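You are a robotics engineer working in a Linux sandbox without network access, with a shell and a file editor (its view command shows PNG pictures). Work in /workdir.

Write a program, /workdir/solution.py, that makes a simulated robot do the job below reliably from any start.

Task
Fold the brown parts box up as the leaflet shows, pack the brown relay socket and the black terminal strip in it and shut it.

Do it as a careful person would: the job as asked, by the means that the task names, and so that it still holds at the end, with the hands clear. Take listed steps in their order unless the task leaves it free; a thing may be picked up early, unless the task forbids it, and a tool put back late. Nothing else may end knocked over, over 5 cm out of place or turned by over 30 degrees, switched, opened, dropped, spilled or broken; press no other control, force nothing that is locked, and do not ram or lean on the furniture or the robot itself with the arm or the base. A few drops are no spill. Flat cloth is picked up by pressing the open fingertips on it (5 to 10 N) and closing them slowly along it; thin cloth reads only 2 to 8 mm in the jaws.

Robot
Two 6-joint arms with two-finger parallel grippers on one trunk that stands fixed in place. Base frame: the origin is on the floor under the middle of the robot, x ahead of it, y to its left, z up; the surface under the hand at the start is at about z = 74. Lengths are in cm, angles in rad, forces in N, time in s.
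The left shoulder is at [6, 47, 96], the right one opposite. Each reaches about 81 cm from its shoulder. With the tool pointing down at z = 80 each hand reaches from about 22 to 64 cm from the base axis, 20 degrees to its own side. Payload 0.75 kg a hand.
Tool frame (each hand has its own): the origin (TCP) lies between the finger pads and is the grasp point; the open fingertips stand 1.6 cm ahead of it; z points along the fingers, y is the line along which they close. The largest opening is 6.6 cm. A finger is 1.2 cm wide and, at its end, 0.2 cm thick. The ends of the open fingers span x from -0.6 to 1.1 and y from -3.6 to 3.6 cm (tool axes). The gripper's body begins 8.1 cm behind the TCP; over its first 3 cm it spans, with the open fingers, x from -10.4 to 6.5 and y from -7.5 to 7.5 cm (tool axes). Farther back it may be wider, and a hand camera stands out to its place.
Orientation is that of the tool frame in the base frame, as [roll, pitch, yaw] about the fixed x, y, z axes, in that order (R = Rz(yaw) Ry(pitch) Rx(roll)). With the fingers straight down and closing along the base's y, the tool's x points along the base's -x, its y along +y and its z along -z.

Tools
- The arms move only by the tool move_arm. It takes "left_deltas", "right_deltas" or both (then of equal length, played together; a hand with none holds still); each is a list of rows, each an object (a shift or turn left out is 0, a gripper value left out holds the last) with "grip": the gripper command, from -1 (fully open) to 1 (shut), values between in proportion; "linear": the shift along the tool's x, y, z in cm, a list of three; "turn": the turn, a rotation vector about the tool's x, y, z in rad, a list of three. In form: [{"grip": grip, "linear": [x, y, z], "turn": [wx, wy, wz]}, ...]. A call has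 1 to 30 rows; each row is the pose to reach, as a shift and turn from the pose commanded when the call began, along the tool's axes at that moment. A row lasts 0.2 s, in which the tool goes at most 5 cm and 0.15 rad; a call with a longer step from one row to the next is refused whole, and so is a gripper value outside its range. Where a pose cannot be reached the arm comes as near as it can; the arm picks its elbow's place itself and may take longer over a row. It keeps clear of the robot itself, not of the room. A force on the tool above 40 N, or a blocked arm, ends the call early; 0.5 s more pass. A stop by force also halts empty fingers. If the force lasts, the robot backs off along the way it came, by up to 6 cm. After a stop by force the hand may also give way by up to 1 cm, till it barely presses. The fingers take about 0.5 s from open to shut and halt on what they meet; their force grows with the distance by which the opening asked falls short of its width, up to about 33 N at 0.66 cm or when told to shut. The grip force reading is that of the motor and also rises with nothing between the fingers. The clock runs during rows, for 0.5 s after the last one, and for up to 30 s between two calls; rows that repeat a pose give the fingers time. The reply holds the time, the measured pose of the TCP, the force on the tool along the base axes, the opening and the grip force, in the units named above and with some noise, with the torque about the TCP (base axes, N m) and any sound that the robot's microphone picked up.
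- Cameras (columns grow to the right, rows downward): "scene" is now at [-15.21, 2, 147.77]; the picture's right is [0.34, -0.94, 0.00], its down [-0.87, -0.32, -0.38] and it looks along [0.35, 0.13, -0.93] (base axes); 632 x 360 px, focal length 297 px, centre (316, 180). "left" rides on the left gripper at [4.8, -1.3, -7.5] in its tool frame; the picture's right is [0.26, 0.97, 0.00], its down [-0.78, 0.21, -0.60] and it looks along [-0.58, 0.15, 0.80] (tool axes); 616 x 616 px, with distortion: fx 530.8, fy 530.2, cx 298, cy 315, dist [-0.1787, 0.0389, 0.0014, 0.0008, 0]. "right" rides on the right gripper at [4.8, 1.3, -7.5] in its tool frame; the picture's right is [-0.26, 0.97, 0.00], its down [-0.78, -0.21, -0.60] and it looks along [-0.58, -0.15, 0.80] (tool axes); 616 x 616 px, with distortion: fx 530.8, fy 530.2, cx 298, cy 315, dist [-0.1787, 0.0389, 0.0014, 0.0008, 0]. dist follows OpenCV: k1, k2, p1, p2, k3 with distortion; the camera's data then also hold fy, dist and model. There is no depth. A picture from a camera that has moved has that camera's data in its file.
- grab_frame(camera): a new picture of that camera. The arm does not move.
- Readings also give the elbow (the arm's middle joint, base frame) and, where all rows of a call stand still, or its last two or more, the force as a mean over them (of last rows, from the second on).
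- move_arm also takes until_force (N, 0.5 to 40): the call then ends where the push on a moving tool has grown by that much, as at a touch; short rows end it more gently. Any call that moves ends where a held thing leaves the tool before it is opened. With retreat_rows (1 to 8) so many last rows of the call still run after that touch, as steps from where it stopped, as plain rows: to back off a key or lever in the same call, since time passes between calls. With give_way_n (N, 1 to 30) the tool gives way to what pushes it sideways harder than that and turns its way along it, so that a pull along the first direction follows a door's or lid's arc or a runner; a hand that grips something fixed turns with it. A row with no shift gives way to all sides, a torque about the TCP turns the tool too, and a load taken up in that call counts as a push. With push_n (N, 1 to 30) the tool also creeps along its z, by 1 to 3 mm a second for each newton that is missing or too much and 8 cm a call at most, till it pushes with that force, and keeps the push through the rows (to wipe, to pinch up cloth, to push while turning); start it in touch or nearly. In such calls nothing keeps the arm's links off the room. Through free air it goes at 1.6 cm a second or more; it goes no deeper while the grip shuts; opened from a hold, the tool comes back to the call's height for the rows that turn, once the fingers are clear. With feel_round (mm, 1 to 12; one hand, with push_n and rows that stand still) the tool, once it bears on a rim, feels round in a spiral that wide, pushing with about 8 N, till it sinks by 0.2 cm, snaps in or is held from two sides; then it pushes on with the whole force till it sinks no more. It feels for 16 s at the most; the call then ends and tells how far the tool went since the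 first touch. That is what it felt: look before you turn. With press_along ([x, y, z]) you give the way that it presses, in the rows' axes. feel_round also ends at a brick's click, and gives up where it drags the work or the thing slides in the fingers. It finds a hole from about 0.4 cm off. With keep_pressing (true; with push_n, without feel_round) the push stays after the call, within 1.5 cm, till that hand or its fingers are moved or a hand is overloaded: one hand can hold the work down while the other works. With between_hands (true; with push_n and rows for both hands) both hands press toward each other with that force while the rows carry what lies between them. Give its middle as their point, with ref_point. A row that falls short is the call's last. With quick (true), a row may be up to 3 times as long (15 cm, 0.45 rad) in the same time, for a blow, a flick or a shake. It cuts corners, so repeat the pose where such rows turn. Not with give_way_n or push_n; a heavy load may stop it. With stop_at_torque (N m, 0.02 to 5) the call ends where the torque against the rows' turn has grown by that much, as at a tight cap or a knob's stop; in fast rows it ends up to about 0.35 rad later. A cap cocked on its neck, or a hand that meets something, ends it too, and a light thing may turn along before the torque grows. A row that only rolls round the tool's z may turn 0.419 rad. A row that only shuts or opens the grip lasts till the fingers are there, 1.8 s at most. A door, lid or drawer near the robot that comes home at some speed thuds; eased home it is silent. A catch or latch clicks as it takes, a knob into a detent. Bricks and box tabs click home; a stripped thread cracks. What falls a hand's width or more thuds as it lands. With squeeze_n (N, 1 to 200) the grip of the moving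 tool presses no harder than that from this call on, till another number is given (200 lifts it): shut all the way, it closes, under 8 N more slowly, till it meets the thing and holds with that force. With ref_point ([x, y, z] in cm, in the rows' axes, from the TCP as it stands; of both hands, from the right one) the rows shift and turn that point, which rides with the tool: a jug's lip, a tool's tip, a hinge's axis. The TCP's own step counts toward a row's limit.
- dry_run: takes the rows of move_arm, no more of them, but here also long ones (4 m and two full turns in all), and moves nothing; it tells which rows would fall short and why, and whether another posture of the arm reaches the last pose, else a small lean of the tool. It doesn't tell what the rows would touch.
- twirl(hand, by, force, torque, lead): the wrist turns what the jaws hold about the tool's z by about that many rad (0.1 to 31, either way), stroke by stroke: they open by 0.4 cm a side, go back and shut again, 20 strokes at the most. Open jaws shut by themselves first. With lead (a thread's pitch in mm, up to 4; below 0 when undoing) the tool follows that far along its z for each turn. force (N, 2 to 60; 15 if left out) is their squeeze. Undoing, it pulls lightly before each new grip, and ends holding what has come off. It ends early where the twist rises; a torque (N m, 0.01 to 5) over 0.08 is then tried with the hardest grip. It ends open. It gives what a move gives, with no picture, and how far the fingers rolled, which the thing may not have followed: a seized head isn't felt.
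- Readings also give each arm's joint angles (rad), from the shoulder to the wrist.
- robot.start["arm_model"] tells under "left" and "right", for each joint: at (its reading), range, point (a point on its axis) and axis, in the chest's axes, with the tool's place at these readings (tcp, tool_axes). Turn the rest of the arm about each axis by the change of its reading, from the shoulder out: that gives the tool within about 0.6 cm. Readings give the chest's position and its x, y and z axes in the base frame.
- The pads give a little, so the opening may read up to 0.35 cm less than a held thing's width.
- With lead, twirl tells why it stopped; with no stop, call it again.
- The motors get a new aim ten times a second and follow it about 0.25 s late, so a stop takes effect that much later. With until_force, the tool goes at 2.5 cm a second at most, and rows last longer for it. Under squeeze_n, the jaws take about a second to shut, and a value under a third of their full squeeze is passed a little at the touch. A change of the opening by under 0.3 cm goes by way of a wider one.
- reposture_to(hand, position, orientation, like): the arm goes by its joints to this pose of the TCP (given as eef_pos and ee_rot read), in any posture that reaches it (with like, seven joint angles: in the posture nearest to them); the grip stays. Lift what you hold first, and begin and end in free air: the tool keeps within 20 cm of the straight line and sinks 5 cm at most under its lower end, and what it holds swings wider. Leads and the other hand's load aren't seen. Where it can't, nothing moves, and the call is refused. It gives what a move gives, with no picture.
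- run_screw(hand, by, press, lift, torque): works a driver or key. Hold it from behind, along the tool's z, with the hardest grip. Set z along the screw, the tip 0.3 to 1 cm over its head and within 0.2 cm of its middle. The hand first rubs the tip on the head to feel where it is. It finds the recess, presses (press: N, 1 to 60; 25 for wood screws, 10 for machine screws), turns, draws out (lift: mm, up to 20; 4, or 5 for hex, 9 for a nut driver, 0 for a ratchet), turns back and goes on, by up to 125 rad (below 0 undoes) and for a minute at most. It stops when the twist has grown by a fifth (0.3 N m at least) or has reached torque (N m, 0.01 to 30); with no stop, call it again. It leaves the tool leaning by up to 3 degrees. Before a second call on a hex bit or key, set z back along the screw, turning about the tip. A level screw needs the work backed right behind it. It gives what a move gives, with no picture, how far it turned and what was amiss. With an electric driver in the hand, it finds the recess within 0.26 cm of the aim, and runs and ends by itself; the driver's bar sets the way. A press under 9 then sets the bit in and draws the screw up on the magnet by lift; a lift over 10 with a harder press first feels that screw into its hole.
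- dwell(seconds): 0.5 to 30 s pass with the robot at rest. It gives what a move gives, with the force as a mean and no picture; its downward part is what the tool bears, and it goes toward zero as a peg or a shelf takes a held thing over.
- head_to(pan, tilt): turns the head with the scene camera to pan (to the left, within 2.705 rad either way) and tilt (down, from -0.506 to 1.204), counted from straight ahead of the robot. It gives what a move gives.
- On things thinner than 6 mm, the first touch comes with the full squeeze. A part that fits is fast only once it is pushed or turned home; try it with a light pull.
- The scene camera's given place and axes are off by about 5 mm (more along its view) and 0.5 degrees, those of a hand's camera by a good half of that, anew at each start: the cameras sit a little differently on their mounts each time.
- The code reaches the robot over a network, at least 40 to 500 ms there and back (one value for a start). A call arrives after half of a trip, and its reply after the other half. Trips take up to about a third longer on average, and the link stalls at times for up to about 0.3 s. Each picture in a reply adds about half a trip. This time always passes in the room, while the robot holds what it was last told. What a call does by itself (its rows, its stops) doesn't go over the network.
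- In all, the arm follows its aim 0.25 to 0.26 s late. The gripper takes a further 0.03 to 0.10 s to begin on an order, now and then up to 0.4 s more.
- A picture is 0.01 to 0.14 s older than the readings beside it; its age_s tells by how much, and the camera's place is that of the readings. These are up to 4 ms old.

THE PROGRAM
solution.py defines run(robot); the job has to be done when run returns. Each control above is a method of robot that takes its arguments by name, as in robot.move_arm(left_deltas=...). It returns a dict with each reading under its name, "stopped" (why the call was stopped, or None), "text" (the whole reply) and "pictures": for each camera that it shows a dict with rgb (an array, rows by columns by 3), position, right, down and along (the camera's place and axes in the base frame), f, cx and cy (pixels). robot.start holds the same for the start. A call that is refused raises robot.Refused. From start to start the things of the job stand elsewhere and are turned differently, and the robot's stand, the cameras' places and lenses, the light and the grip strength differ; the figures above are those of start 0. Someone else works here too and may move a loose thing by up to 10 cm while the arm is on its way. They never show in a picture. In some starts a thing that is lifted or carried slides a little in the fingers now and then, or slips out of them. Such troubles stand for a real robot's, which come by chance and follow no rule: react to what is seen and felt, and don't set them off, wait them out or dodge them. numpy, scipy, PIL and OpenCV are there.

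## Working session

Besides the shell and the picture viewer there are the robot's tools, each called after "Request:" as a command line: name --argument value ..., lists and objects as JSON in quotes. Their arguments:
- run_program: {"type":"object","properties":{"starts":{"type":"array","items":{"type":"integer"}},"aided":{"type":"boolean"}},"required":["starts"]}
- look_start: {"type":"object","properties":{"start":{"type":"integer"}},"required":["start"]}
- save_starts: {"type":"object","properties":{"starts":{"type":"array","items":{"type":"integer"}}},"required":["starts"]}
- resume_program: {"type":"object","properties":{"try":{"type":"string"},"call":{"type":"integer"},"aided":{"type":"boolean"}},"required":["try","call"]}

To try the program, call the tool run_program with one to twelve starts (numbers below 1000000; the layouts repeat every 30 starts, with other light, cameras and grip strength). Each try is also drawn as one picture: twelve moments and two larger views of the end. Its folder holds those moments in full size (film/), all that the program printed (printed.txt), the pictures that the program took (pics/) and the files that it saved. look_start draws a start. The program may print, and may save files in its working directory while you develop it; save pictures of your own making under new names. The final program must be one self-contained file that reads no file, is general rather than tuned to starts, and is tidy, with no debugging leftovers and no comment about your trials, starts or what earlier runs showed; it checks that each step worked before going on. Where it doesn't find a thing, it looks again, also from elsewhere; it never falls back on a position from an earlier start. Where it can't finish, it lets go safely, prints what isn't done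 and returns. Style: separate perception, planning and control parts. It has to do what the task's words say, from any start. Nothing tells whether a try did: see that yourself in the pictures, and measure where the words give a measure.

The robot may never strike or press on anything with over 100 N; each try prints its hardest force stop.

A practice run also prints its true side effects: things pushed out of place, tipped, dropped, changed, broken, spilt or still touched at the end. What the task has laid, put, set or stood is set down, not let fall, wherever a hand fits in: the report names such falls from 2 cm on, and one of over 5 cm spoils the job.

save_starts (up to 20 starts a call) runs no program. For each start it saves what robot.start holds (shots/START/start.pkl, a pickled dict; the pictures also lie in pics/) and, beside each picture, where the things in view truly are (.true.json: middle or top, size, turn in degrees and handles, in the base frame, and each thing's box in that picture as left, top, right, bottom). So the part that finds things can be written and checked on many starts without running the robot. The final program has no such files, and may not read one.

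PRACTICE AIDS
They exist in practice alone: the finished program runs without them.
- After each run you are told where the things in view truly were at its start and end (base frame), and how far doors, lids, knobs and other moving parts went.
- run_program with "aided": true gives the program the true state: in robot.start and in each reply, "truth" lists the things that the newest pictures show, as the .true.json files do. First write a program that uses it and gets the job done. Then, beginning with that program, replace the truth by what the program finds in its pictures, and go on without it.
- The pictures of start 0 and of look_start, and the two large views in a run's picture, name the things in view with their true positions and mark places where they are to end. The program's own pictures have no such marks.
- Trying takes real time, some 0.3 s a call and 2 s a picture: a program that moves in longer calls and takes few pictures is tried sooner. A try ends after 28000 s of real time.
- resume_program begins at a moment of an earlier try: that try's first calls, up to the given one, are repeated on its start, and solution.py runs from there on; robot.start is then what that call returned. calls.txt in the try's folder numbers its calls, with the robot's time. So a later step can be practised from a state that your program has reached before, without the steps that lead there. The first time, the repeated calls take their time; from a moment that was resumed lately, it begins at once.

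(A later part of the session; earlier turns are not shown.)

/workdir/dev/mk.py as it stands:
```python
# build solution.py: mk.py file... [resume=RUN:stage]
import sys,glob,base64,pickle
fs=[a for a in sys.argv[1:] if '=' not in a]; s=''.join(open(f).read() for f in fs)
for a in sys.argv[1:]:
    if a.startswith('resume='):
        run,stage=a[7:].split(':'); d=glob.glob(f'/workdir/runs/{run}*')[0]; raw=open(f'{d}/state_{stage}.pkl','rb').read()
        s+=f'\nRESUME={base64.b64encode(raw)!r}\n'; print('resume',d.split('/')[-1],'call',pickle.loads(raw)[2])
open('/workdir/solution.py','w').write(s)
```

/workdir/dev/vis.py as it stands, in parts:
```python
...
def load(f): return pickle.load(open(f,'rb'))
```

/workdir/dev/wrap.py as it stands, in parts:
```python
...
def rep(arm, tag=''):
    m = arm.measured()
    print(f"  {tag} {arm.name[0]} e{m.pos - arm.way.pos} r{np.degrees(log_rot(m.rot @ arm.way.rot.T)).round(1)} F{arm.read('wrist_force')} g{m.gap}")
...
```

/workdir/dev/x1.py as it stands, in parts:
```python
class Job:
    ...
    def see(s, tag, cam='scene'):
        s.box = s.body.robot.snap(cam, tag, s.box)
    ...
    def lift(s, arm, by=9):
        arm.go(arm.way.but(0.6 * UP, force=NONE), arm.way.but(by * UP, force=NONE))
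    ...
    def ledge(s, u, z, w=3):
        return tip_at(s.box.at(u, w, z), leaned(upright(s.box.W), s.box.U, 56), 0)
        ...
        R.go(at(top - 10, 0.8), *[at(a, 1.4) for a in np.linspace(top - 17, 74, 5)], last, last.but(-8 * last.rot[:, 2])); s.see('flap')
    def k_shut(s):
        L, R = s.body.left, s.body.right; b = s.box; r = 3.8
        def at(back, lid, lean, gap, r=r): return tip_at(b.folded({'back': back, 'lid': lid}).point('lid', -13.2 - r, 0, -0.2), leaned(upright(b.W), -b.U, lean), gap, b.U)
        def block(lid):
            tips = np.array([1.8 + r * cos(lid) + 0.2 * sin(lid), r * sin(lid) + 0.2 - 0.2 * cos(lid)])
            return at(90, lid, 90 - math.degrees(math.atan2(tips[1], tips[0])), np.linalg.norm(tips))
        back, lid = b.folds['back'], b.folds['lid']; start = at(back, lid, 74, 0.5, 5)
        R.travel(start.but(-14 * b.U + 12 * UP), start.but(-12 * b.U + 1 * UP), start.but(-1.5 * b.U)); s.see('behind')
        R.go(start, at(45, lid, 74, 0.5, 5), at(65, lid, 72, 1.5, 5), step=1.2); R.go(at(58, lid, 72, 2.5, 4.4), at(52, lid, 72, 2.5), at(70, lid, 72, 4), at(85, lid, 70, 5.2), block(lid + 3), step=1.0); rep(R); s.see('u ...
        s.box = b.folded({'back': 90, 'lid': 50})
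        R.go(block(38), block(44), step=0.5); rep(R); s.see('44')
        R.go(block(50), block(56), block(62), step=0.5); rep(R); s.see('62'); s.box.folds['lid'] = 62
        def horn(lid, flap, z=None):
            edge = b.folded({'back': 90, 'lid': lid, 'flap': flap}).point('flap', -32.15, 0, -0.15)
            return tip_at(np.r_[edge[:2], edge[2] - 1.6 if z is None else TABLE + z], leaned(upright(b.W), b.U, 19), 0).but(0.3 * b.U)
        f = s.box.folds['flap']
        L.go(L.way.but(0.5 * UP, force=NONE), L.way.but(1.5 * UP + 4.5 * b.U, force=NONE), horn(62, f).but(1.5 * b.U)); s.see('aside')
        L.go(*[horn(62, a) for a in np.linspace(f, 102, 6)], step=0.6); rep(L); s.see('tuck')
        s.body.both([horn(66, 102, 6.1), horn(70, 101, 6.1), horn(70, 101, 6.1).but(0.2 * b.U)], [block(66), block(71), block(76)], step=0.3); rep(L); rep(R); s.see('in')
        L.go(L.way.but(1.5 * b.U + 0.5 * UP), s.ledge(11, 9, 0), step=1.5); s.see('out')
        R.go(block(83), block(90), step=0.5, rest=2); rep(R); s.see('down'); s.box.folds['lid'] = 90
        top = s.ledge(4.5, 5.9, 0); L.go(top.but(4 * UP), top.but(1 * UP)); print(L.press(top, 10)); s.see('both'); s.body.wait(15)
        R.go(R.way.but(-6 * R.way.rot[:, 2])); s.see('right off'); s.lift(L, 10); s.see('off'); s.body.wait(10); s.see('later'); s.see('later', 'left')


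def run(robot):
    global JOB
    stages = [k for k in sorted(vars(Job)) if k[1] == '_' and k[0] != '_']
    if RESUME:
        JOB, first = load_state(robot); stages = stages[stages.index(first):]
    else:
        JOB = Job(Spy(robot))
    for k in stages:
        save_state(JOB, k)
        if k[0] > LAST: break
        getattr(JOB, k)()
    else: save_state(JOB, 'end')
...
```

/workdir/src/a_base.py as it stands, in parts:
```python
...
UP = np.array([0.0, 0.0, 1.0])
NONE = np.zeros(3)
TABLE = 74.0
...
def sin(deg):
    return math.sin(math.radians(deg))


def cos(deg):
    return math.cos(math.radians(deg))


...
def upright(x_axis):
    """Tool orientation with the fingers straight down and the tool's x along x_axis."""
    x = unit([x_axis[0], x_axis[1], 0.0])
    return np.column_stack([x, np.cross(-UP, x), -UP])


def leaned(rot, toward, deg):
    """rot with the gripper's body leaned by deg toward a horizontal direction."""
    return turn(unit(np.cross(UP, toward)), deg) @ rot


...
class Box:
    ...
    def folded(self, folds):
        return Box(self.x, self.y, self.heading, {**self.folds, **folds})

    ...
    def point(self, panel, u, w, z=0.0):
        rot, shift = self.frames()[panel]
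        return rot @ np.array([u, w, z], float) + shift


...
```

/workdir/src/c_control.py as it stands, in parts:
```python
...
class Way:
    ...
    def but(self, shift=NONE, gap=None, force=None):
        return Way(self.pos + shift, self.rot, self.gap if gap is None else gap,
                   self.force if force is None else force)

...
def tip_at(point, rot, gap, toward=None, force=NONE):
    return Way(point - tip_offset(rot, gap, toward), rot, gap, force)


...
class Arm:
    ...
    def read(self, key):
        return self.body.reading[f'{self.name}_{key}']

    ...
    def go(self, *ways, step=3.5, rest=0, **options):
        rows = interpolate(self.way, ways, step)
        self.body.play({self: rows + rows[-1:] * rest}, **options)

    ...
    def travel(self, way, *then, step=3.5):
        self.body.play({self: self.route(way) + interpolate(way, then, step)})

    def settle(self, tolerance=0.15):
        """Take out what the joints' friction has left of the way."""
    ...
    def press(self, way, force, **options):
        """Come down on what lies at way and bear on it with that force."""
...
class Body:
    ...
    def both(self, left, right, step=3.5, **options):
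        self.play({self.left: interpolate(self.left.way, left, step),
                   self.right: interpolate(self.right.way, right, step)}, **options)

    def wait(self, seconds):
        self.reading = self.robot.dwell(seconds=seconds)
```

Request:
resume_program --try "046_start24" --call 218 --aided true

```text
start 24: the program ran to its end; ended at 513 s after 53 calls; force stops 0; side effects: lot box flap is still touched; picture: runs/049_start24/film.png
truly, at the start (base frame, cm): brown parts box middle [39.2, -4.7, 74.1], turned -178.0 degrees; brown relay socket middle [46.5, 21.1, 75.9], turned 173.0 degrees; brown parts box inside top [39.2, -4.9, 74.3], turned -178.0 degrees; black terminal strip middle [49.0, 31.2, 75.9], turned -112.0 degrees; brown parts box inner wall middle [38.6, 11.8, 74.1], turned to -0.0 degrees (shut 90.0, open 0.0); brown parts box wall top middle [38.7, 8.8, 74.1], turned to -0.0 degrees (shut 90.0, open 0.0); order board middle [47.7, 26.5, 74.5], turned 168.0 degrees; brown parts box front wall middle [38.9, 5.7, 74.1], turned to -0.0 degrees (shut 90.0, open 0.0); brown parts box right side middle [27.3, -5.1, 74.1], turned to -0.0 degrees (shut 90.0, open 0.0); brown parts box back wall middle [39.6, -15.1, 74.1], turned to -0.0 degrees (shut 90.0, open 0.0); brown parts box right front ear middle [27.0, 5.1, 74.1], turned to -0.0 degrees (shut 90.0, open 0.0); brown parts box right back ear middle [27.7, -15.4, 74.1], turned to 0.0 degrees (shut 90.0, open 0.0); brown parts box left front ear middle [50.8, 6.0, 74.1], turned to -0.0 degrees (shut 90.0, open 0.0); brown parts box left side middle [51.2, -4.3, 74.1], turned to -0.0 degrees (shut 90.0, open 0.0); brown parts box left back ear middle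 [51.5, -14.5, 74.1], turned to 0.0 degrees (shut 90.0, open 0.0); brown parts box lid middle [40.0, -25.0, 74.1], turned to 0.0 degrees (shut 90.0, open 0.0)
truly, at the end (base frame, cm): brown parts box middle [36.2, -10.4, 74.1], turned 179.0 degrees; brown relay socket middle [46.5, 21.1, 75.9], turned 173.0 degrees; brown parts box inside top [36.2, -10.6, 74.3], turned 179.0 degrees; black terminal strip middle [49.0, 31.2, 75.9], turned -112.0 degrees; brown parts box lid flap middle [36.3, -5.5, 89.5], turned to 10.4 degrees (shut 90.0, open 0.0); brown parts box lid middle [36.2, -13.1, 84.0], turned to 59.4 degrees (shut 90.0, open 0.0); brown parts box back wall middle [36.1, -18.4, 76.9], turned to 82.4 degrees (shut 90.0, open 0.0); brown parts box right back ear middle [29.9, -17.7, 76.9], turned to 89.1 degrees (shut 90.0, open 0.0); brown parts box left back ear middle [42.3, -17.8, 76.9], turned to 89.2 degrees (shut 90.0, open 0.0); brown parts box wall top middle [36.3, -3.0, 79.6], turned to 94.3 degrees (shut 90.0, open 0.0); brown parts box right lid wing middle [27.4, -11.5, 82.6], turned to 88.1 degrees (shut 90.0, open 0.0); brown parts box left lid wing middle [45.0, -11.7, 82.6], turned to 88.1 degrees (shut 90.0, open 0.0); brown parts box front wall middle [36.3, -2.7, 76.9], turned to 89.5 degrees (shut 90.0, open 0.0); brown parts box inner wall middle [36.3, -3.4, 76.9], turned to 84.9 degrees (shut 90.0, open 0.0); brown parts box right side middle [27.1, -10.3, 76.9], turned to 89.7 degrees (shut 90.0, open 0.0); brown parts box left side middle [45.4, -10.5, 76.9], turned to 89.8 degrees (shut 90.0, open 0.0)
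truly, parts that move: brown parts box inner wall turns from 90 (shut) to 0 (open) degrees: -0 at the start, -0 to 85.3 on the way, 84.9 at the end; brown parts box wall top turns from 90 (shut) to 0 (open) degrees: -0 at the start, -0 to 94.4 on the way, 94.3 at the end; brown parts box front wall turns from 90 (shut) to 0 (open) degrees: -0 at the start, -0 to 90.5 on the way, 89.5 at the end; brown parts box right side turns from 90 (shut) to 0 (open) degrees: -0 at the start, -0 to 89.8 on the way, 89.7 at the end; brown parts box back wall turns from 90 (shut) to 0 (open) degrees: -0 at the start, -0 to 90.4 on the way, 82.4 at the end; brown parts box right front ear turns from 90 (shut) to 0 (open) degrees: -0 at the start, -0 to -0 on the way, -0 at the end; brown parts box right back ear turns from 90 (shut) to 0 (open) degrees: 0 at the start, 0 to 90 on the way, 89.1 at the end; brown parts box left front ear turns from 90 (shut) to 0 (open) degrees: -0 at the start, -0 to 90.8 on the way, 89.6 at the end
0 eFf=90 eFb=86
#46 t437 wing: (35.8,-10.0,89) fr=90 to=94 in=85 ba=32 li=26 fl=-13 sN=90 wN=89 eNb=85 sF=90 wF=89 eFf=90 eFb=85
== j_flap call 233 t437
  round r e[ 0.15 -0.04  0.05] r[ 0.3 -0.2  0.1] F[-1.6, -3.6, 1.4] g0.42
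#47 t448 round: (35.7,-10.1,88) fr=90 to=94 in=85 ba=21 li=34 fl=98 sN=90 wN=89 eNb=85 sF=90 wF=89 eFf=90 eFb=84
#48 t454 flap: (35.7,-10.1,88) fr=90 to=94 in=85 ba=25 li=30 fl=54 sN=90 wN=89 eNb=85 sF=90 wF=89 eFf=90 eFb=84
== k_shut call 241 t454
#49 t460 behind: (35.7,-10.1,88) fr=90 to=94 in=85 ba=26 li=30 fl=54 sN=90 wN=89 eNb=85 sF=90 wF=89 eFf=90 eFb=84
   r e[0.09 0.   0.06] r[ 0.   0.1 -0.4] F[-1.0, -2.2, -1.3] g5.5
#50 t465 up: (35.7,-10.1,88) fr=90 to=94 in=85 ba=84 li=39 fl=54 sN=90 wN=89 eNb=89 sF=90 wF=89 eFf=90 eFb=89
   r e[0.15 0.07 0.16] r[ 0.1 -0.2  0.2] F[-1.5, -1.4, -1.1] g5.43
#51 t467 44: (35.7,-10.1,88) fr=90 to=94 in=85 ba=87 li=43 fl=54 sN=90 wN=89 eNb=89 sF=90 wF=89 eFf=90 eFb=89
   r e[0.23 0.23 0.29] r[ 0.3 -0.5 -0.2] F[0.8, -0.9, -0.9] g5.09
#52 t469 62: (35.7,-10.1,88) fr=90 to=94 in=85 ba=90 li=55 fl=54 sN=90 wN=89 eNb=90 sF=90 wF=89 eFf=90 eFb=90
#53 t472 aside: (35.7,-10.0,88) fr=90 to=94 in=85 ba=90 li=54 fl=54 wN=89 eNb=90 sF=90 wF=89 eFf=90 eFb=90
   l e[ 0.29  0.51 -0.43] r[0.5 0.1 0.2] F[-4.8, 8.9, 0.0] g0.0
#54 t475 tuck: (35.9,-9.9,88) fr=90 to=94 in=85 ba=90 li=51 fl=92 wN=89 eNb=90 sF=90 wF=89 eFf=90 eFb=90
   l e[ 0.33  0.63 -0.34] r[0.6 0.  0.3] F[5.1, -5.1, -2.6] g0.0
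   r e[0.65 0.18 1.14] r[ 1.1 -0.9 -0.5] F[-1.8, -3.4, 6.5] g4.81
#55 t477 in: (36.0,-9.4,89) fr=90 to=94 in=85 ba=87 li=59 fl=89 sN=90 wN=89 eNb=89 sF=90 wF=89 eFf=90 eFb=89
#56 t479 out: (36.0,-9.4,89) fr=90 to=94 in=85 ba=87 li=59 fl=54 sN=90 wN=89 eNb=89 sF=90 wF=89 eFf=90 eFb=89
   r e[0.53 0.2  0.9 ] r[ 1.1 -0.9 -0.7] F[-0.8, -0.4, 3.5] g4.47
#57 t481 down: (36.0,-9.3,89) fr=90 to=94 in=85 ba=88 li=74 fl=54 sN=90 wN=89 eNb=90 sF=90 wF=89 eFf=90 eFb=90
0.042056385396321616
#58 t484 both: (36.6,-10.5,88) fr=90 to=94 in=85 ba=88 li=92 fl=-3 sN=90 eNb=90 sF=90 wF=88 eFf=90 eFb=90
#59 t501 right off: (36.6,-10.5,88) fr=90 to=94 in=85 ba=88 li=92 fl=-10 sN=90 eNb=90 sF=90 wF=88 eFf=90 eFb=90
#60 t502 off: (36.2,-10.4,89) fr=90 to=94 in=85 ba=83 li=61 fl=9 sN=90 wN=88 eNb=89 wF=88 eFf=90 eFb=89
#61 t513 later: (36.2,-10.4,89) fr=90 to=94 in=85 ba=82 li=60 fl=10 sN=90 wN=88 eNb=89 wF=88 eFf=90 eFb=89
#62 t513 later: (36.2,-10.4,89) fr=90 to=94 in=85 ba=82 li=59 fl=10 sN=90 wN=88 eNb=89 wF=88 eFf=90 eFb=89
== end call 271 t513
```

```bash
cd /workdir && head -8 runs/049_start24/printed.txt | cut -c1-150
python3 - <<'E'
s=open('dev/x1.py').read()
a=s.index('    def k_shut(s'); b=s.index('def run(robot)')
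s=s[:a]+'''    def k_shut(s):
        L, R = s.body.left, s.body.right; b = s.box
        def at(back, lid, lean, gap, r=4.5): return tip_at(b.folded({'back': back, 'lid': lid}).point('lid', -13.2 - r, 0, -0.2), leaned(upright(b.W), -b.U, lean), gap, b.U)
        def block(lid, force=0, push=0):
            r = np.interp(lid, (35, 75), (4.6, 5.7)); tips = np.array([1.7 + r * cos(lid) + 0.2 * sin(lid), r * sin(lid) + 0.2 - 0.2 * cos(lid)])
            return at(90, lid, 90 - math.degrees(math.atan2(tips[1], tips[0])), np.linalg.norm(tips), r).but(force=-force * UP + push * b.U)
        back, lid = b.folds['back'], b.folds['lid']; start = at(back, lid, 74, 0.5, 4.8)
        R.travel(start.but(-14 * b.U + 12 * UP), start.but(-12 * b.U + 1 * UP), start.but(-1.5 * b.U)); s.see('behind')
        R.go(start, at(45, lid, 74, 1.5), at(58, lid, 72, 3), at(70, lid, 72, 4.5), at(85, lid, 70, 5.9), block(lid + 3, 1, 2), step=1.0); rep(R); s.see('up')
        s.box = b.folded({'back': 90, 'lid': 50})
        R.go(block(38, 1, 2), block(44, 1, 2), block(50, 2, 2), block(56, 2, 2), block(61, 2, 1), step=0.5); R.settle(); rep(R); s.see('61'); s.box.folds['lid'] = 61
        def horn(lid, flap, z=None, push=3):
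            edge = b.folded({'back': 90, 'lid': lid, 'flap': flap}).point('flap', -32.15, 0, -0.15)
            return tip_at(np.r_[edge[:2], edge[2] - 1.8 if z is None else TABLE + z], leaned(upright(b.W), b.U, 25), 0).but(0.2 * b.U, force=-push * b.U)
        f = s.box.folds['flap']
        L.go(L.way.but(0.5 * UP, force=NONE), L.way.but(1.5 * UP + 4.5 * b.U, force=NONE), horn(61, f, push=0).but(1.5 * b.U)); s.see('aside')
        s.body.both([horn(61, a, push=np.interp(a, (f, f + 25), (0, 3))) for a in np.linspace(f, 103, 8)], [block(61, k, min(3, k)) for k in np.linspace(2, 4.5, 8)], step=1.5); rep(L); rep(R); s.see('tuck')
        s.body.both([horn(65, 105, 6.2), horn(70, 105, 6.2), horn(70, 104, 6.2)], [block(66, 6, 3), block(72, 7, 3), block(77, 7, 3)], step=0.3); R.settle(); rep(L); rep(R); s.see('in')
        s.body.both([L.way.but(1.5 * b.U + 0.5 * UP, force=NONE), s.ledge(11, 9, 0)], [block(78, 5, 0)], step=1.5); s.see('out')
        R.go(block(83, 6), block(90, 7), step=0.5, rest=2); rep(R); s.see('down'); s.box.folds['lid'] = 90
        top = s.ledge(4.5, 5.9, 0); L.go(top.but(4 * UP), top.but(1 * UP)); print(L.press(top, 10)); s.see('both'); s.body.wait(15)
        R.go(R.way.but(-6 * R.way.rot[:, 2], force=NONE)); s.see('right off'); s.lift(L, 10); s.see('off'); s.body.wait(10); s.see('later'); s.body.wait(30); s.see('later', 'left')


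'''+s[b:]
open('dev/x1.py','w').write(s)
E
python3 dev/mk.py src/a_base.py src/c_control.py dev/wrap.py dev/x1.py && python3 dev/dry.py 24 | sed -n '/== k_shut/,$p'; python3 dev/mk.py src/a_base.py src/c_control.py dev/wrap.py dev/x1.py resume=049:k_shut
```

```text
== i_wings call 218 t0
  round r e[-0.08 -0.09 -0.08] r[-0.4 -0.1  1.1] F[-0.6, -0.2, 2.3] g0.17
#43 t402 round: (35.9,-9.8,90) fr=90 to=94 in=85 ba=45 li=31 fl=-28 sN=90 wN=149 eNb=87 sF=90 eFf=91 eFb=87
#44 t414 wing: (36.0,-9.9,90) fr=90 to=94 in=85 ba=38 li=30 fl=-10 sN=90 wN=89 eNb=86 sF=90 eFf=91 eFb=86
  round r e[-0.07 -0.15 -0.04] r[ 0.2  0.1 -0.8] F[4.7, 3.2, 0.2] g0.17
#45 t425 round: (35.8,-10.0,89) fr=90 to=94 in=85 ba=35 li=32 fl=-24 sN=90 wN=89 eNb=86 sF=90 wF=150 eFf=90 eFb=86
#46 t437 wing: (35.8,-10.0,89) fr=90 to=94 in=85 ba=32 li=26 fl=-13 sN=90 wN=89 eNb=85 sF=90 wF=89 eFf=90 eFb=85
== j_flap call 233 t437
== k_shut call 198 t379
!! 137 travel<k_shut r~table:rail=1.4
!! 138 k_shut r~li:cam=-0.1 r~li:rail=-0.1 r~li:stalk=-0.1 r~li:motor=-0.1
== end call 226 t460
dry ok t 460.3 calls 148
resume 049_start24 call 241
```

Request:
resume_program --try "049_start24" --call 241 --aided true

```text
start 24: the program ran to its end; ended at 543 s after 33 calls; force stops 0; side effects: none; picture: runs/050_start24/film.png
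truly, at the start (base frame, cm): brown parts box middle [39.2, -4.7, 74.1], turned -178.0 degrees; brown relay socket middle [46.5, 21.1, 75.9], turned 173.0 degrees; brown parts box inside top [39.2, -4.9, 74.3], turned -178.0 degrees; black terminal strip middle [49.0, 31.2, 75.9], turned -112.0 degrees; brown parts box inner wall middle [38.6, 11.8, 74.1], turned to -0.0 degrees (shut 90.0, open 0.0); brown parts box wall top middle [38.7, 8.8, 74.1], turned to -0.0 degrees (shut 90.0, open 0.0); order board middle [47.7, 26.5, 74.5], turned 168.0 degrees; brown parts box front wall middle [38.9, 5.7, 74.1], turned to -0.0 degrees (shut 90.0, open 0.0); brown parts box right side middle [27.3, -5.1, 74.1], turned to -0.0 degrees (shut 90.0, open 0.0); brown parts box back wall middle [39.6, -15.1, 74.1], turned to -0.0 degrees (shut 90.0, open 0.0); brown parts box right front ear middle [27.0, 5.1, 74.1], turned to -0.0 degrees (shut 90.0, open 0.0); brown parts box right back ear middle [27.7, -15.4, 74.1], turned to 0.0 degrees (shut 90.0, open 0.0); brown parts box left front ear middle [50.8, 6.0, 74.1], turned to -0.0 degrees (shut 90.0, open 0.0); brown parts box left side middle [51.2, -4.3, 74.1], turned to -0.0 degrees (shut 90.0, open 0.0); brown parts box left back ear middle [51.5, -14.5, 74.1], turned to 0.0 degrees (shut 90.0, open 0.0); brown parts box lid middle [40.0, -25.0, 74.1], turned to 0.0 degrees (shut 90.0, open 0.0)
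truly, at the end (base frame, cm): brown relay socket middle [46.5, 21.1, 75.9], turned 173.0 degrees; black terminal strip middle [49.0, 31.2, 75.9], turned -112.0 degrees; brown parts box back wall middle [35.3, -17.8, 76.9], turned to 87.8 degrees (shut 90.0, open 0.0); brown parts box lid middle [35.5, -10.7, 79.4], turned to 94.3 degrees (shut 90.0, open 0.0); brown parts box wall top middle [35.8, -2.7, 79.6], turned to 94.0 degrees (shut 90.0, open 0.0); brown parts box left lid wing middle [44.3, -10.8, 77.3], turned to 88.4 degrees (shut 90.0, open 0.0); brown parts box inner wall middle [35.8, -3.0, 76.9], turned to 85.2 degrees (shut 90.0, open 0.0); brown parts box lid flap middle [35.7, -3.5, 76.8], turned to 85.5 degrees (shut 90.0, open 0.0); brown parts box front wall middle [35.8, -2.3, 76.9], turned to 89.5 degrees (shut 90.0, open 0.0); brown parts box left side middle [44.7, -10.3, 76.9], turned to 89.8 degrees (shut 90.0, open 0.0); brown parts box right side middle [26.4, -9.7, 76.9], turned to 89.8 degrees (shut 90.0, open 0.0); order board middle [47.7, 26.5, 74.5], turned 168.0 degrees; box leaflet middle [75.2, -16.6, 87.3], turned -77.0 degrees
truly, parts that move: brown parts box inner wall turns from 90 (shut) to 0 (open) degrees: -0 at the start, -0 to 85.3 on the way, 85.2 at the end; brown parts box wall top turns from 90 (shut) to 0 (open) degrees: -0 at the start, -0 to 94.3 on the way, 94 at the end; brown parts box front wall turns from 90 (shut) to 0 (open) degrees: -0 at the start, -0 to 90.5 on the way, 89.5 at the end; brown parts box right side turns from 90 (shut) to 0 (open) degrees: -0 at the start, -0 to 89.8 on the way, 89.8 at the end; brown parts box back wall turns from 90 (shut) to 0 (open) degrees: -0 at the start, -0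 to 90.5 on the way, 87.8 at the end; brown parts box right front ear turns from 90 (shut) to 0 (open) degrees: -0 at the start, -0 to -0 on the way, -0 at the end; brown parts box right back ear turns from 90 (shut) to 0 (open) degrees: 0 at the start, 0 to 90 on the way, 89.5 at the end; brown parts box left front ear turns from 90 (shut) to 0 (open) degrees: -0 at the start, -0 to 90.8 on the way, 89.6 at the end
== k_shut call 241 t0
#49 t460 behind: (35.7,-10.1,88) fr=90 to=94 in=85 ba=26 li=30 fl=54 sN=90 wN=89 eNb=85 sF=90 wF=89 eFf=90 eFb=84
   r e[-0.04 -0.07 -0.01] r[-0.   0.1 -0.2] F[-0.3, -3.1, -2.3] g6.24
#50 t463 up: (35.7,-10.1,88) fr=90 to=94 in=85 ba=84 li=40 fl=54 sN=90 wN=89 eNb=89 sF=90 wF=89 eFf=90 eFb=89
   r e[ 0.02 -0.   -0.02] r[-0.1  0.1 -0.1] F[-0.8, -3.2, -3.1] g6.51
#51 t466 61: (35.7,-10.1,88) fr=90 to=94 in=85 ba=90 li=58 fl=54 sN=90 wN=89 eNb=90 sF=90 wF=89 eFf=90 eFb=90
#52 t469 aside: (35.7,-9.7,88) fr=90 to=94 in=85 ba=90 li=55 fl=54 wN=89 eNb=90 sF=90 wF=89 eFf=90 eFb=90
   l e[-0.05 -0.02 -0.09] r[-0.   0.2  0.1] F[-4.4, 9.1, -0.2] g0.0
   r e[0.17 0.39 0.54] r[ 0.6 -0.5  0.3] F[0.4, -3.5, 3.4] g6.53
#53 t471 tuck: (35.9,-9.2,88) fr=90 to=94 in=85 ba=90 li=49 fl=102 sN=90 wN=89 eNb=90 sF=90 wF=89 eFf=90 eFb=90
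   l e[-0.2   0.07 -0.54] r[0.4 0.6 0.2] F[0.3, 1.9, -0.8] g0.0
   r e[-0.16 -0.52 -0.76] r[-0.9  0.3  0.4] F[2.3, -1.5, 1.6] g6.48
#54 t475 in: (35.5,-10.0,88) fr=90 to=94 in=85 ba=87 li=86 fl=94 wN=88 eNb=89 sF=90 wF=88 eFf=90 eFb=89
#55 t477 out: (35.4,-10.1,88) fr=90 to=94 in=85 ba=87 li=87 fl=92 wN=88 eNb=89 sF=90 wF=88 eFf=90 eFb=89
   r e[-0.16 -0.33 -0.31] r[-0.5  0.6  0.3] F[-4.3, -5.8, 14.4] g6.21
#56 t479 down: (35.4,-10.0,88) fr=90 to=94 in=85 ba=90 li=92 fl=88 sN=90 eNb=90 sF=90 wF=88 eFf=90 eFb=90
-0.6742824770384175
#57 t483 both: (35.5,-10.0,88) fr=90 to=94 in=85 ba=90 li=92 fl=88 sN=90 eNb=90 sF=90 wF=88 eFf=90 eFb=90
#58 t499 right off: (35.5,-10.0,88) fr=90 to=94 in=85 ba=90 li=93 fl=87 sN=90 eNb=90 sF=90 wF=88 eFf=90 eFb=90
#59 t501 off: (35.5,-10.0,88) fr=90 to=94 in=85 ba=88 li=94 fl=86 sN=90 eNb=90 sF=90 wF=88 eFf=90 eFb=90
#60 t512 later: (35.5,-10.0,88) fr=90 to=94 in=85 ba=88 li=94 fl=86 sN=90 eNb=90 sF=90 wF=88 eFf=90 eFb=90
#61 t542 later: (35.5,-10.0,88) fr=90 to=94 in=85 ba=88 li=94 fl=86 sN=90 sF=90 wF=88 eFf=90 eFb=90
== end call 274 t542
```

```bash
cd /workdir
cp dev/x1.py dev/x1_ok050.py; python3 dev/show.py - 49-56 59 61 | head; python3 - <<'E'
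import cv2
im=cv2.imread('/workdir/tmp/s.png'); cv2.imwrite('/workdir/tmp/s.png',cv2.resize(im,None,fx=0.8,fy=0.8,interpolation=cv2.INTER_AREA))
E
```

```text
(no output)
```

View /workdir/tmp/s.png

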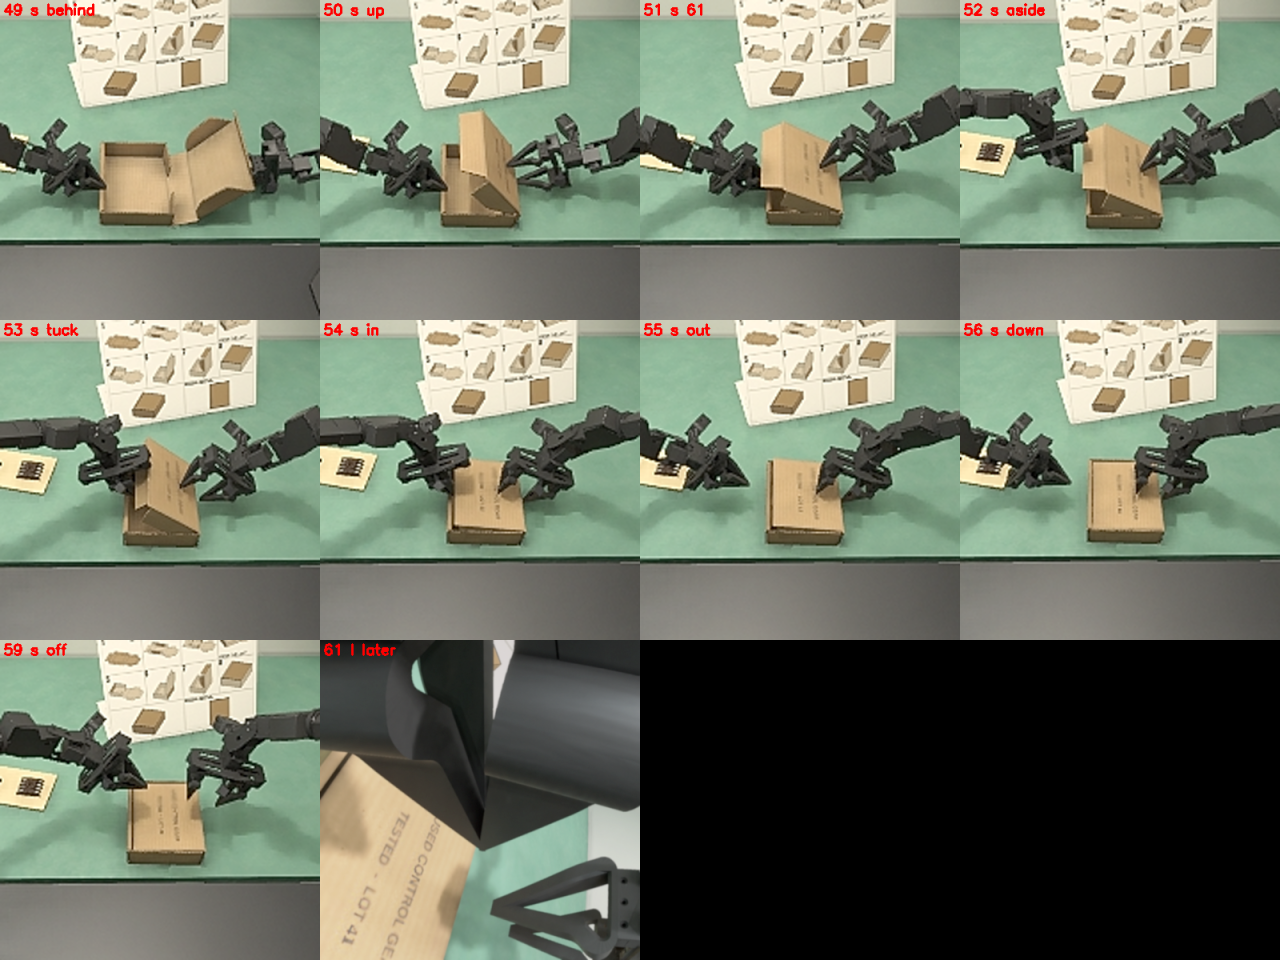

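```bash
cd /workdir && cat dev/x2.py dev/cal1.py dev/cal3.py dev/fit0.py dev/lay.py; ls runs/014_start24 runs/014_start24/pics | head -40; ls runs
```

```text
def run(robot):
    spy = Spy(robot); body = Body(spy); L, R = body.left, body.right; b = spy.true_box()
    spy.head_to(pan=0, tilt=0.9)
    L.go(Way([30, 35, 100], upright([0, 1, 0]), OPEN))
    def view(arm, target, dist, rot, tag):
        cam = np.array([4.8, 1.3 if arm is R else -1.3, -7.5]); look = rot @ np.array([-0.58, -0.15 if arm is R else 0.15, 0.8])
        way = Way(target - dist * look - rot @ cam, rot, OPEN)
        if arm.solve(interpolate(arm.way, [way], 3.5)) is None or way.tip()[2] < 78: print('!! skip', tag); return
        arm.go(way); spy.snap(arm.name, tag, b)
    X = upright(b.U); U, W = b.U, b.W
    for i, (t, d, rot) in enumerate([((-12, 0), 32, X), ((-12, 0), 32, leaned(X, -U, -20)), ((-12, 5), 24, X), ((-12, -6), 22, leaned(X, W, 20)), ((-12, 8), 22, leaned(X, -W, 35)),
                          ((-14, 9), 17, X), ((-14, -9), 17, leaned(X, -U, 8)), ((-22, 0), 30, upright(U + W)), ((-14, 0), 30, upright(W)), ((0, 0), 30, leaned(upright(W), -U, 15)), ((-12, 0), 32, X)]):
        view(R, b.at(*t, 0), d, rot, f'r{i}')
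    R.go(Way([32, -35, 98], X, OPEN))
    for i, (t, d, rot) in enumerate([((4, 0), 32, X), ((4, 0), 30, leaned(X, U, 20)), ((0, 0), 34, leaned(X, U, 35)), ((10, 8), 20, X), ((10, -8), 20, leaned(X, U, 10)),
                          ((10, 0), 28, upright(U + W)), ((10, 0), 28, upright(W)), ((10, 3), 19, leaned(upright(W), U, 15)), ((4, 0), 32, X)]):
        view(L, b.at(*t, 0), d, rot, f'l{i}')
    L.go(Way([30, 35, 100], upright([0, 1, 0]), OPEN)); spy.snap('scene', 'scene', b)
import sys,glob,pickle
exec(open('/workdir/src/a_base.py').read()); exec(open('/workdir/src/c_control.py').read())
np.set_printoptions(precision=2,suppress=True,linewidth=200)
rotv=exp_rot; Rz=lambda a:rodrigues(UP,a)
exec(open('/workdir/dev/fit0.py').read())
H=[(19.25,0),(19.25,3.2),None,(19.25,7.0),(19.25,8.7),(13.8,8.95),None,(13.35,9.5),(13.35,13.55),(11.3,14.55),(7.4,14.55),None,(7.3,14.8),(-7.3,14.8),None,(-7.4,14.55),(-11.3,14.55),(-13.3,13.55),(-13.3,9.5),None,
 (-13.72,8.95),(-14.25,10.14),(-15.25,11.35),(-16.86,12.55),(-18.9,13.45),(-24.9,13.45),(-26.6,8.8),None,(-27.5,8.33),(-32.1,7.03),(-32.1,0),None,(7.3,3.2),(7.3,6.9),None,(6.85,6.9),(6.85,3.2)]
out={}
for d in sorted(glob.glob('/workdir/runs/014_*')):
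    print(d); ims=[]
    for f in sorted(glob.glob(d+'/p0*.pkl')):
        D=pickle.load(open(f,'rb')); T=D['all']; P=D['pic']; h=D['cam']
        a=np.array(T['brown parts box inner wall']['centre'][:2])-T['brown parts box lid']['centre'][:2]; hd=np.arctan2(a[1],a[0])
        c=T['brown parts box']['centre']; R=Rz(hd)
        C,r,S,dd,tg=fit_cam(P,c,R,HALF=H,ranges=(45,25,12,5,3))
        C0=cam_pose(P); dR=C[1]@C0[1].T
        if h=='scene': print('scene',C[0]-C0[0],np.degrees(log_rot(dR))); continue
        p=np.array(D['read'][h+'_eef_pos']); dp=C[0]+dR@(p-C0[0])-p
        print(D['tag'],len(r),f'{np.median(np.abs(r)):.2f}','p',p.round(0),'dp',dp,'dr',np.degrees(log_rot(dR)).round(1))
        out.setdefault(d,[]).append((h,D['read'],P,C,C0,len(r)))
        im=P['rgb'].copy()
        for u in tg: cv2.circle(im,(int(u[0]),int(u[1])),2,(255,0,0),-1)
        ims.append(cv2.resize(np.rot90(im,2).copy(),(300,300),interpolation=cv2.INTER_AREA))
    while len(ims)%5: ims.append(ims[0]*0)
    cv2.imwrite('/workdir/tmp/s.png',np.vstack([np.hstack(ims[i:i+5]) for i in range(0,len(ims),5)])[...,::-1])
pickle.dump(out,open('/workdir/tmp/cal.pkl','wb'))
import sys,glob,pickle
exec(open('/workdir/src/a_base.py').read())
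np.set_printoptions(precision=2,suppress=True,linewidth=200)
rotv=exp_rot; Rz=lambda a:rodrigues(UP,a)
exec(open('/workdir/dev/fit0.py').read())
exec(open('/workdir/dev/cal1.py').read().split('out={}')[0].split('exec(open(\'/workdir/dev/fit0.py\').read())')[1])
out=pickle.load(open('/workdir/tmp/cal.pkl','rb'))
X,N,S=outline(0.5,H)
def edges(P,C,c,R):
    rgb=cv2.GaussianBlur(P['rgb'].astype(np.float32),(0,0),0.7); F=rgb[...,0]-rgb[...,1]; Ch=F/(rgb[...,0]+rgb[...,1]+10); V=rgb.max(2)
    X3=np.c_[X,np.zeros(len(X))]@R.T+[c[0],c[1],74.3]; N3=np.c_[N,np.zeros(len(N))]@R.T
    face=((C[0]-X3)*N3).sum(1)>0; Y=X3.copy(); Y[:,2]-=0.3*face
    uv=project(P,Y,C); t=project(P,Y+0.05*np.cross([0,0,1],N3),C)-uv; t/=np.linalg.norm(t,axis=1)[:,None]+1e-9
    n=np.c_[t[:,1],-t[:,0]]; n*=np.sign(((project(P,Y+0.05*N3,C)-uv)*n).sum(1))[:,None]
    s=np.arange(-7,7.1,0.5); pts=uv[:,None]+s[None,:,None]*n[:,None]; f=bil(F,pts); ch=bil(Ch,pts)
    a,b=f[:,:4].mean(1),f[:,-4:].mean(1); ok=np.isfinite(f).all(1)&(ch[:,-4:].mean(1)<-0.07)&(a>0)&(bil(V,uv-12*n)>55)
    a=np.where(face,np.minimum(a,f[:,8:12].mean(1)).clip(0),a)
    d=s[0]-.25+0.5*np.clip((f-b[:,None])/(a-b+1e-6)[:,None],0,1).sum(1); ok&=(np.abs(d)<3.5)&(S<len(H)-6)
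    return np.flatnonzero(ok),face[ok],(uv+d[:,None]*n)[ok],n[ok]
OB=[];ST=[]
for si,(d,V) in enumerate(out.items()):
    st=pickle.load(open(f"/workdir/shots/{d.split('start')[1]}/start.pkl",'rb')); T=pickle.load(open(d+'/p020.pkl','rb'))['all']
    a=np.array(T['brown parts box inner wall']['centre'][:2])-T['brown parts box lid']['centre'][:2]; hd=np.arctan2(a[1],a[0]); c=T['brown parts box']['centre']; ST.append((c,hd))
    for h,rd,P,C,C0,n in V:
        K=Kinematics(st['arm_model'][h],np.array([0,0,96.])); p=np.array(rd[h+'_eef_pos']);R=Rotation.from_euler('xyz',rd[h+'_ee_rot']).as_matrix()
        q=K.inverse(p,R,np.array(rd[h+'_joint angles'])[JOINTS])[0]; _,_,ax,pt=K.chain(q)
        # gravity torque (N m): forearm 0.9 kg mid, hand 0.9 kg, upper arm 0.8
        ms=[((pt[1]+pt[2])/2,.8,1),((pt[2]+pt[4])/2,.9,2),((pt[4]*.6+p*.4),.9,5)]
        tau=np.array([sum(m*9.8*np.cross((x-pt[j])/100,-UP)@ax[j] for x,m,k in ms if k>=j) for j in range(6)])
        OB.append(dict(s=si,a=2*si+(h=='left'),K=K,q=q,tau=tau,P=P,cp=R.T@(C0[0]-p),cR=R.T@C0[1],e=edges(P,C,c,Rz(hd)),p=p,R=R))
segs=sorted(set(S[S<len(H)-6])); NS=len(H)
def unpack(x): return x[:78].reshape(6,13),x[78:84],x[84:84+2*NS].reshape(NS,2),x[84+2*NS:]
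tt=np.zeros(len(X))
for k in segs: m=S==k; a=np.array(H[k]); b=np.array(H[k+1]); tt[m]=((np.c_[X[m,0],np.abs(X[m,1])]-a)@(b-a))/((b-a)@(b-a))
def cam(o,A,sag):
    x=A[o['a']]; p1,R1,_=o['K'].forward(o['q']+np.radians(x[:6]+sag*o['tau']))
    return p1+R1@(o['cp']+x[6:9]),R1@exp_rot(np.radians(x[9:12]))@o['cR']
def res(x,parts=False):
    A,sag,dl,bx=unpack(x); r=[]; XX=X+N*(dl[S,0]+dl[S,1]*(2*tt-1))[:,None]
    for o in OB:
        c,hd=ST[o['s']]; i,face,tg,n=o['e']; b=bx[3*o['s']:3*o['s']+3]
        Y=np.c_[XX[i],-0.3*face]@Rz(hd+np.radians(b[2])).T+[c[0]+b[0],c[1]+b[1],74.3]
        k=1+A[o['a'],12]/100; P=dict(o['P'],f=o['P']['f']*k,fy=o['P']['fy']*k)
        r.append(((project(P,Y,cam(o,A,sag))-tg)*n).sum(1))
    if parts: return r
    w=8
    return np.r_[np.concatenate(r),w*(A/([3]*6+[.25]*3+[.3]*3+[.3])).ravel(),w*sag/SAG,w*dl.ravel()/0.15,w*bx/np.tile([.04,.04,.15],3)]
for SAG in(1e-4,2):
    x=np.zeros(84+2*NS+9); x=least_squares(res,x,loss='linear',max_nfev=6).x; x=least_squares(lambda x:(lambda r:np.r_[np.tanh(r[:-len(x)]/6)*6,r[-len(x):]])(res(x)),x,max_nfev=8).x
    A,sag,dl,bx=unpack(x); print(A,'\nsag',sag,'bx',bx); r=res(x,True); print(np.array([np.sqrt((v**2).mean()) for v in r]).round(1))
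for k in segs: print(H[k],H[k+1],dl[k],end='; ')
print(np.array([o['tau'] for o in OB[:19]]).T)
def project(P,X,C=None):
    pos,R=C if C is not None else cam_pose(P)
    Y=(np.asarray(X,float)-pos)@R
    z=np.maximum(Y[...,2],1e-3); x=Y[...,0]/z;y=Y[...,1]/z
    if 'dist' in P:
        k1,k2,p1,p2,k3=P['dist']; r2=np.minimum(x*x+y*y,1.5); d=1+k1*r2+k2*r2*r2+k3*r2**3
        x,y=x*d+2*p1*x*y+p2*(r2+2*x*x),y*d+p1*(r2+2*y*y)+2*p2*x*y
    return np.stack([P['cx']+P['f']*x,P['cy']+P.get('fy',P['f'])*y],-1)
def cam_pose(P):
    R=np.column_stack([P['right'],P['down'],P['along']]); u,_,v=np.linalg.svd(R)
    return np.array(P['position'],float),u@v
def bil(I,uv):
    s=uv.shape[:-1]; uv=uv.reshape(-1,2)
    from scipy.ndimage import map_coordinates
    return map_coordinates(I,[uv[:,1],uv[:,0]],order=1,mode='constant',cval=np.nan).reshape(s)
HALF=[(19.25,0),(19.25,3.4),None,(19.25,6.8),(19.25,8.7),(13.8,8.95),None,(13.2,9.5),(13.2,13.55),(11.3,14.55),(7.4,14.55),None,(7.3,14.8),(-7.3,14.8),None,(-7.4,14.55),(-11.3,14.55),(-13.2,13.55),(-13.2,9.5),None,
 (-13.75,8.9),(-14.3,10.1),(-15.3,11.3),(-16.9,12.5),(-18.9,13.45),(-24.9,13.45),(-26.6,8.8),None,(-27.5,8.4),(-32.1,7.1),(-32.1,0),None,(7.3,3.2),(7.3,6.9),None,(6.85,6.9),(6.85,3.2)]
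def outline(step=0.4,HALF=HALF):
    X=[];N=[];S=[]
    for k,(a,b) in enumerate(zip(HALF[:-1],HALF[1:])):
        if a is None or b is None: continue
        a=np.array(a);b=np.array(b);L=np.linalg.norm(b-a);d=(b-a)/L;n=np.array([d[1],-d[0]])
        if k>=len(HALF)-6: n=-n
        m=max(1,int(L/step))
        for t in (np.arange(m)+.5)/m:
            for sg in(1,-1): X.append((a+t*(b-a))*[1,sg]);N.append(n*[1,sg]);S.append(k)
    return np.array(X),np.array(N),np.array(S)
def box_R(yaw_deg):
    # columns: u (to front), w (u x ... ), z
    a=np.radians(yaw_deg-90); return Rz(a)
def fit_cam(P,c,R,C=None,HALF=HALF,ranges=(25,12,5,3)):
    from scipy.optimize import least_squares
    rgb=P['rgb'].astype(np.float32); F=cv2.GaussianBlur((rgb[...,0]-rgb[...,1]),(0,0),0.8); V=cv2.GaussianBlur(rgb.max(2),(0,0),0.8)
    X,N,S=outline(0.3,HALF); X3=np.c_[X,np.zeros(len(X))]@R.T+[c[0],c[1],74.3]; N3=np.c_[N,np.zeros(len(N))]@R.T
    C0=C or cam_pose(P); x=np.zeros(6)
    cam=lambda x:(C0[0]+x[:3],rotv(x[3:])@C0[1])
    for rg in ranges:
        C=cam(x)
        Y=X3.copy(); Y[:,2]-=0.3*(((C[0]-X3)*N3).sum(1)>0)
        uv=project(P,Y,C); t=project(P,Y+0.05*np.cross([0,0,1],N3),C)-uv; t/=np.linalg.norm(t,axis=1)[:,None]+1e-9
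        n=np.c_[t[:,1],-t[:,0]]; n*=np.sign(((project(P,Y+0.05*N3,C)-uv)*n).sum(1))[:,None]
        s=np.arange(-rg-3,rg+3.1,0.5); pts=uv[:,None]+s[None,:,None]*n[:,None]
        f=bil(F,pts);v=bil(V,pts)
        a,bb=f[:,:-12],f[:,12:]
        g=f[:,5:-7]-f[:,7:-5]; ok=(a>8)&(bb<-12)&(v[:,:-12]>60)&(v[:,12:]>50)
        g=np.where(ok&np.isfinite(g),g,0); k=g.argmax(1); good=g.max(1)>3
        kk=np.clip(k[:,None]+np.arange(-2,3),0,g.shape[1]-1); w=np.take_along_axis(g,kk,1)**2; d=(s[6:-6][kk]*w).sum(1)/(w.sum(1)+1e-9)
        tg=(uv+d[:,None]*n)[good]; ng=n[good]; Yg=Y[good]
        res=lambda x:np.r_[((project(P,Yg,cam(x))-tg)*ng).sum(1),x[:3]/1.0,x[3:]/0.1]
        x=least_squares(res,x,loss='soft_l1',f_scale=max(0.5,rg/8),x_scale=[1,1,1,.03,.03,.03]).x
    r=res(x)[:-6]; scale=np.linalg.norm(project(P,Yg+0.05*N3[good],cam(x))-project(P,Yg,cam(x)),axis=1)/0.05
    return cam(x),r,S[good],-r/scale,tg
import json,numpy as np,cv2,pickle
names=set()
ims=[]
for n in range(30):
    T={t['name']:t for c in('scene','right','left') for t in json.load(open(f'/workdir/shots/{n}/pics/000_{c}.true.json'))['things']}
    names|={k for k in T if not k.startswith('brown parts box')}
    S=3.0; im=np.full((270,360,3),255,np.uint8)
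    px=lambda p:(int(180-S*p[1]),int(270-S*p[0]))
    cv2.line(im,px((17.5,60)),px((17.5,-60)),(0,0,0),1)
    for x in range(20,90,10): cv2.line(im,px((x,60)),px((x,-60)),(230,230,230),1)
    for y in range(-50,60,10): cv2.line(im,px((17.5,y)),px((90,y)),(230,230,230) if y else (180,180,180),1)
    for k,t in T.items():
        if 'size' not in t or 'centre' not in t: continue
        a=np.radians(t['yaw']); R=np.array([[np.cos(a),-np.sin(a)],[np.sin(a),np.cos(a)]]); c=np.array(t['centre'][:2])
        if k=='brown parts box':
            H=[(19.45,9),(13.3,9),(13.3,14.8),(-13.3,14.8),(-13.3,9),(-19,13.45),(-25,13.45),(-27,8.5),(-32.1,7.1)]; H=H+[(u,-w) for u,w in H[::-1]]
            P=[c+R@[w,-u] for u,w in H]
        else: P=[c+R@(np.array(s)*t['size'][:2])/2 for s in((1,1),(1,-1),(-1,-1),(-1,1))]
        cv2.polylines(im,[np.array([px(p) for p in P])],True,(200,0,0) if 'box' in k else (0,0,200),1)
    cv2.putText(im,str(n),(3,16),0,0.6,(0,0,0),2); ims.append(im)
    lf=[(k,t['centre'],t['yaw'],t['size']) for k,t in T.items() if 'leaf' in k]
    if n<3: print(lf)
print(names)
cv2.imwrite('/workdir/tmp/s.png',np.vstack([np.hstack(ims[i:i+5]) for i in range(0,30,5)]))
runs/014_start24:
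calls.txt
film
film.png
p001.pkl
p002.pkl
p003.pkl
p004.pkl
p005.pkl
p006.pkl
p007.pkl
p008.pkl
p009.pkl
p010.pkl
p011.pkl
p012.pkl
p013.pkl
p014.pkl
p015.pkl
p016.pkl
p017.pkl
p018.pkl
p019.pkl
p020.pkl
pics
printed.txt
solution.py

runs/014_start24/pics:
000_left.json
000_left.png
000_right.json
000_right.png
000_scene.json
000_scene.png
005_right.json
005_right.png
007_right.json
007_right.png
009_right.json
003_start27
004_start24
005_start24
006_start24
007_start26
008_start24
009_start24
010_start24
011_start24
012_start24
013_start24
014_start24
014_start27
014_start9
015_start24
016_start24
017_start24
018_start24
019_start24
020_start24
021_start24
022_start24
023_start24
024_start24
025_start24
026_start24
026_start27
026_start9
027_start24
028_start24
029_start24
030_start24
031_start24
032_start24
033_start24
034_start24
035_start24
036_start24
037_start24
038_start24
039_start24
040_start24
041_start24
042_start24
043_start24
044_start24
045_start24
046_start24
047_start24
048_start24
049_start24
050_start24
```

```bash
cd /workdir && python3 dev/lay.py; python3 - <<'E'
import json,numpy as np
for n in (0,24):
    T={t['name']:t for c in('scene','right','left') for t in json.load(open(f'/workdir/shots/{n}/pics/000_{c}.true.json'))['things']}
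    for k in T:
        if not k.startswith('brown parts box ') or 'inside' in k: print({a:b for a,b in T[k].items() if a!='box'})
zs=[]
for n in range(30):
    T={t['name']:t for c in('scene','right','left') for t in json.load(open(f'/workdir/shots/{n}/pics/000_{c}.true.json'))['things']}
    zs.append(T['brown parts box']['centre'][2])
print(zs)
E
```

```text
[]
[]
[('box leaflet', [62.7, -15.3, 87.3], -84.0, [42.0, 19.3, 26.5])]
{'order board', 'folded blue t-shirt', 'box leaflet', 'brown relay socket', 'black terminal strip'}
{'name': 'brown parts box', 'centre': [29.7, -1.3, 74.1], 'size': [18.3, 15.3, 0.3], 'yaw': 155.0, 'tilt': 0, 'foot_top_z': [74.0, 74.3]}
{'name': 'brown relay socket', 'centre': [28.6, 37.4, 75.9], 'size': [4.7, 5.4, 1.8], 'yaw': 48.0, 'tilt': 0, 'foot_top_z': [75.0, 76.7]}
{'name': 'brown parts box inside', 'top': [29.6, -1.5, 74.3], 'size': [15.6, 11.6], 'yaw': 155.0}
{'name': 'black terminal strip', 'centre': [35.5, 29.6, 75.9], 'size': [5.0, 3.5, 1.8], 'yaw': 123.0, 'tilt': 0, 'foot_top_z': [75.0, 76.8]}
{'name': 'order board', 'centre': [32.3, 33.4, 74.5], 'size': [11.0, 21.0, 1.0], 'yaw': 43.0, 'tilt': 0, 'foot_top_z': [74.0, 75.0]}
{'name': 'brown parts box', 'centre': [39.2, -4.7, 74.1], 'size': [18.3, 15.3, 0.3], 'yaw': -178.0, 'tilt': 0, 'foot_top_z': [74.0, 74.3]}
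{'name': 'brown relay socket', 'centre': [46.5, 21.1, 75.9], 'size': [4.7, 5.4, 1.8], 'yaw': 173.0, 'tilt': 0, 'foot_top_z': [75.0, 76.7]}
{'name': 'brown parts box inside', 'top': [39.2, -4.9, 74.3], 'size': [15.6, 11.6], 'yaw': -178.0}
{'name': 'black terminal strip', 'centre': [49.0, 31.2, 75.9], 'size': [5.0, 3.5, 1.8], 'yaw': -112.0, 'tilt': 0, 'foot_top_z': [75.0, 76.8]}
{'name': 'order board', 'centre': [47.7, 26.5, 74.5], 'size': [11.0, 21.0, 1.0], 'yaw': 168.0, 'tilt': 0, 'foot_top_z': [74.0, 75.0]}
[74.1, 74.1, 74.1, 74.1, 74.1, 74.1, 74.1, 74.1, 74.1, 74.1, 74.1, 74.1, 74.1, 74.1, 74.1, 74.1, 74.1, 74.1, 74.1, 74.1, 74.1, 74.1, 74.1, 74.1, 74.1, 74.1, 74.1, 74.1, 74.1, 74.1]
```

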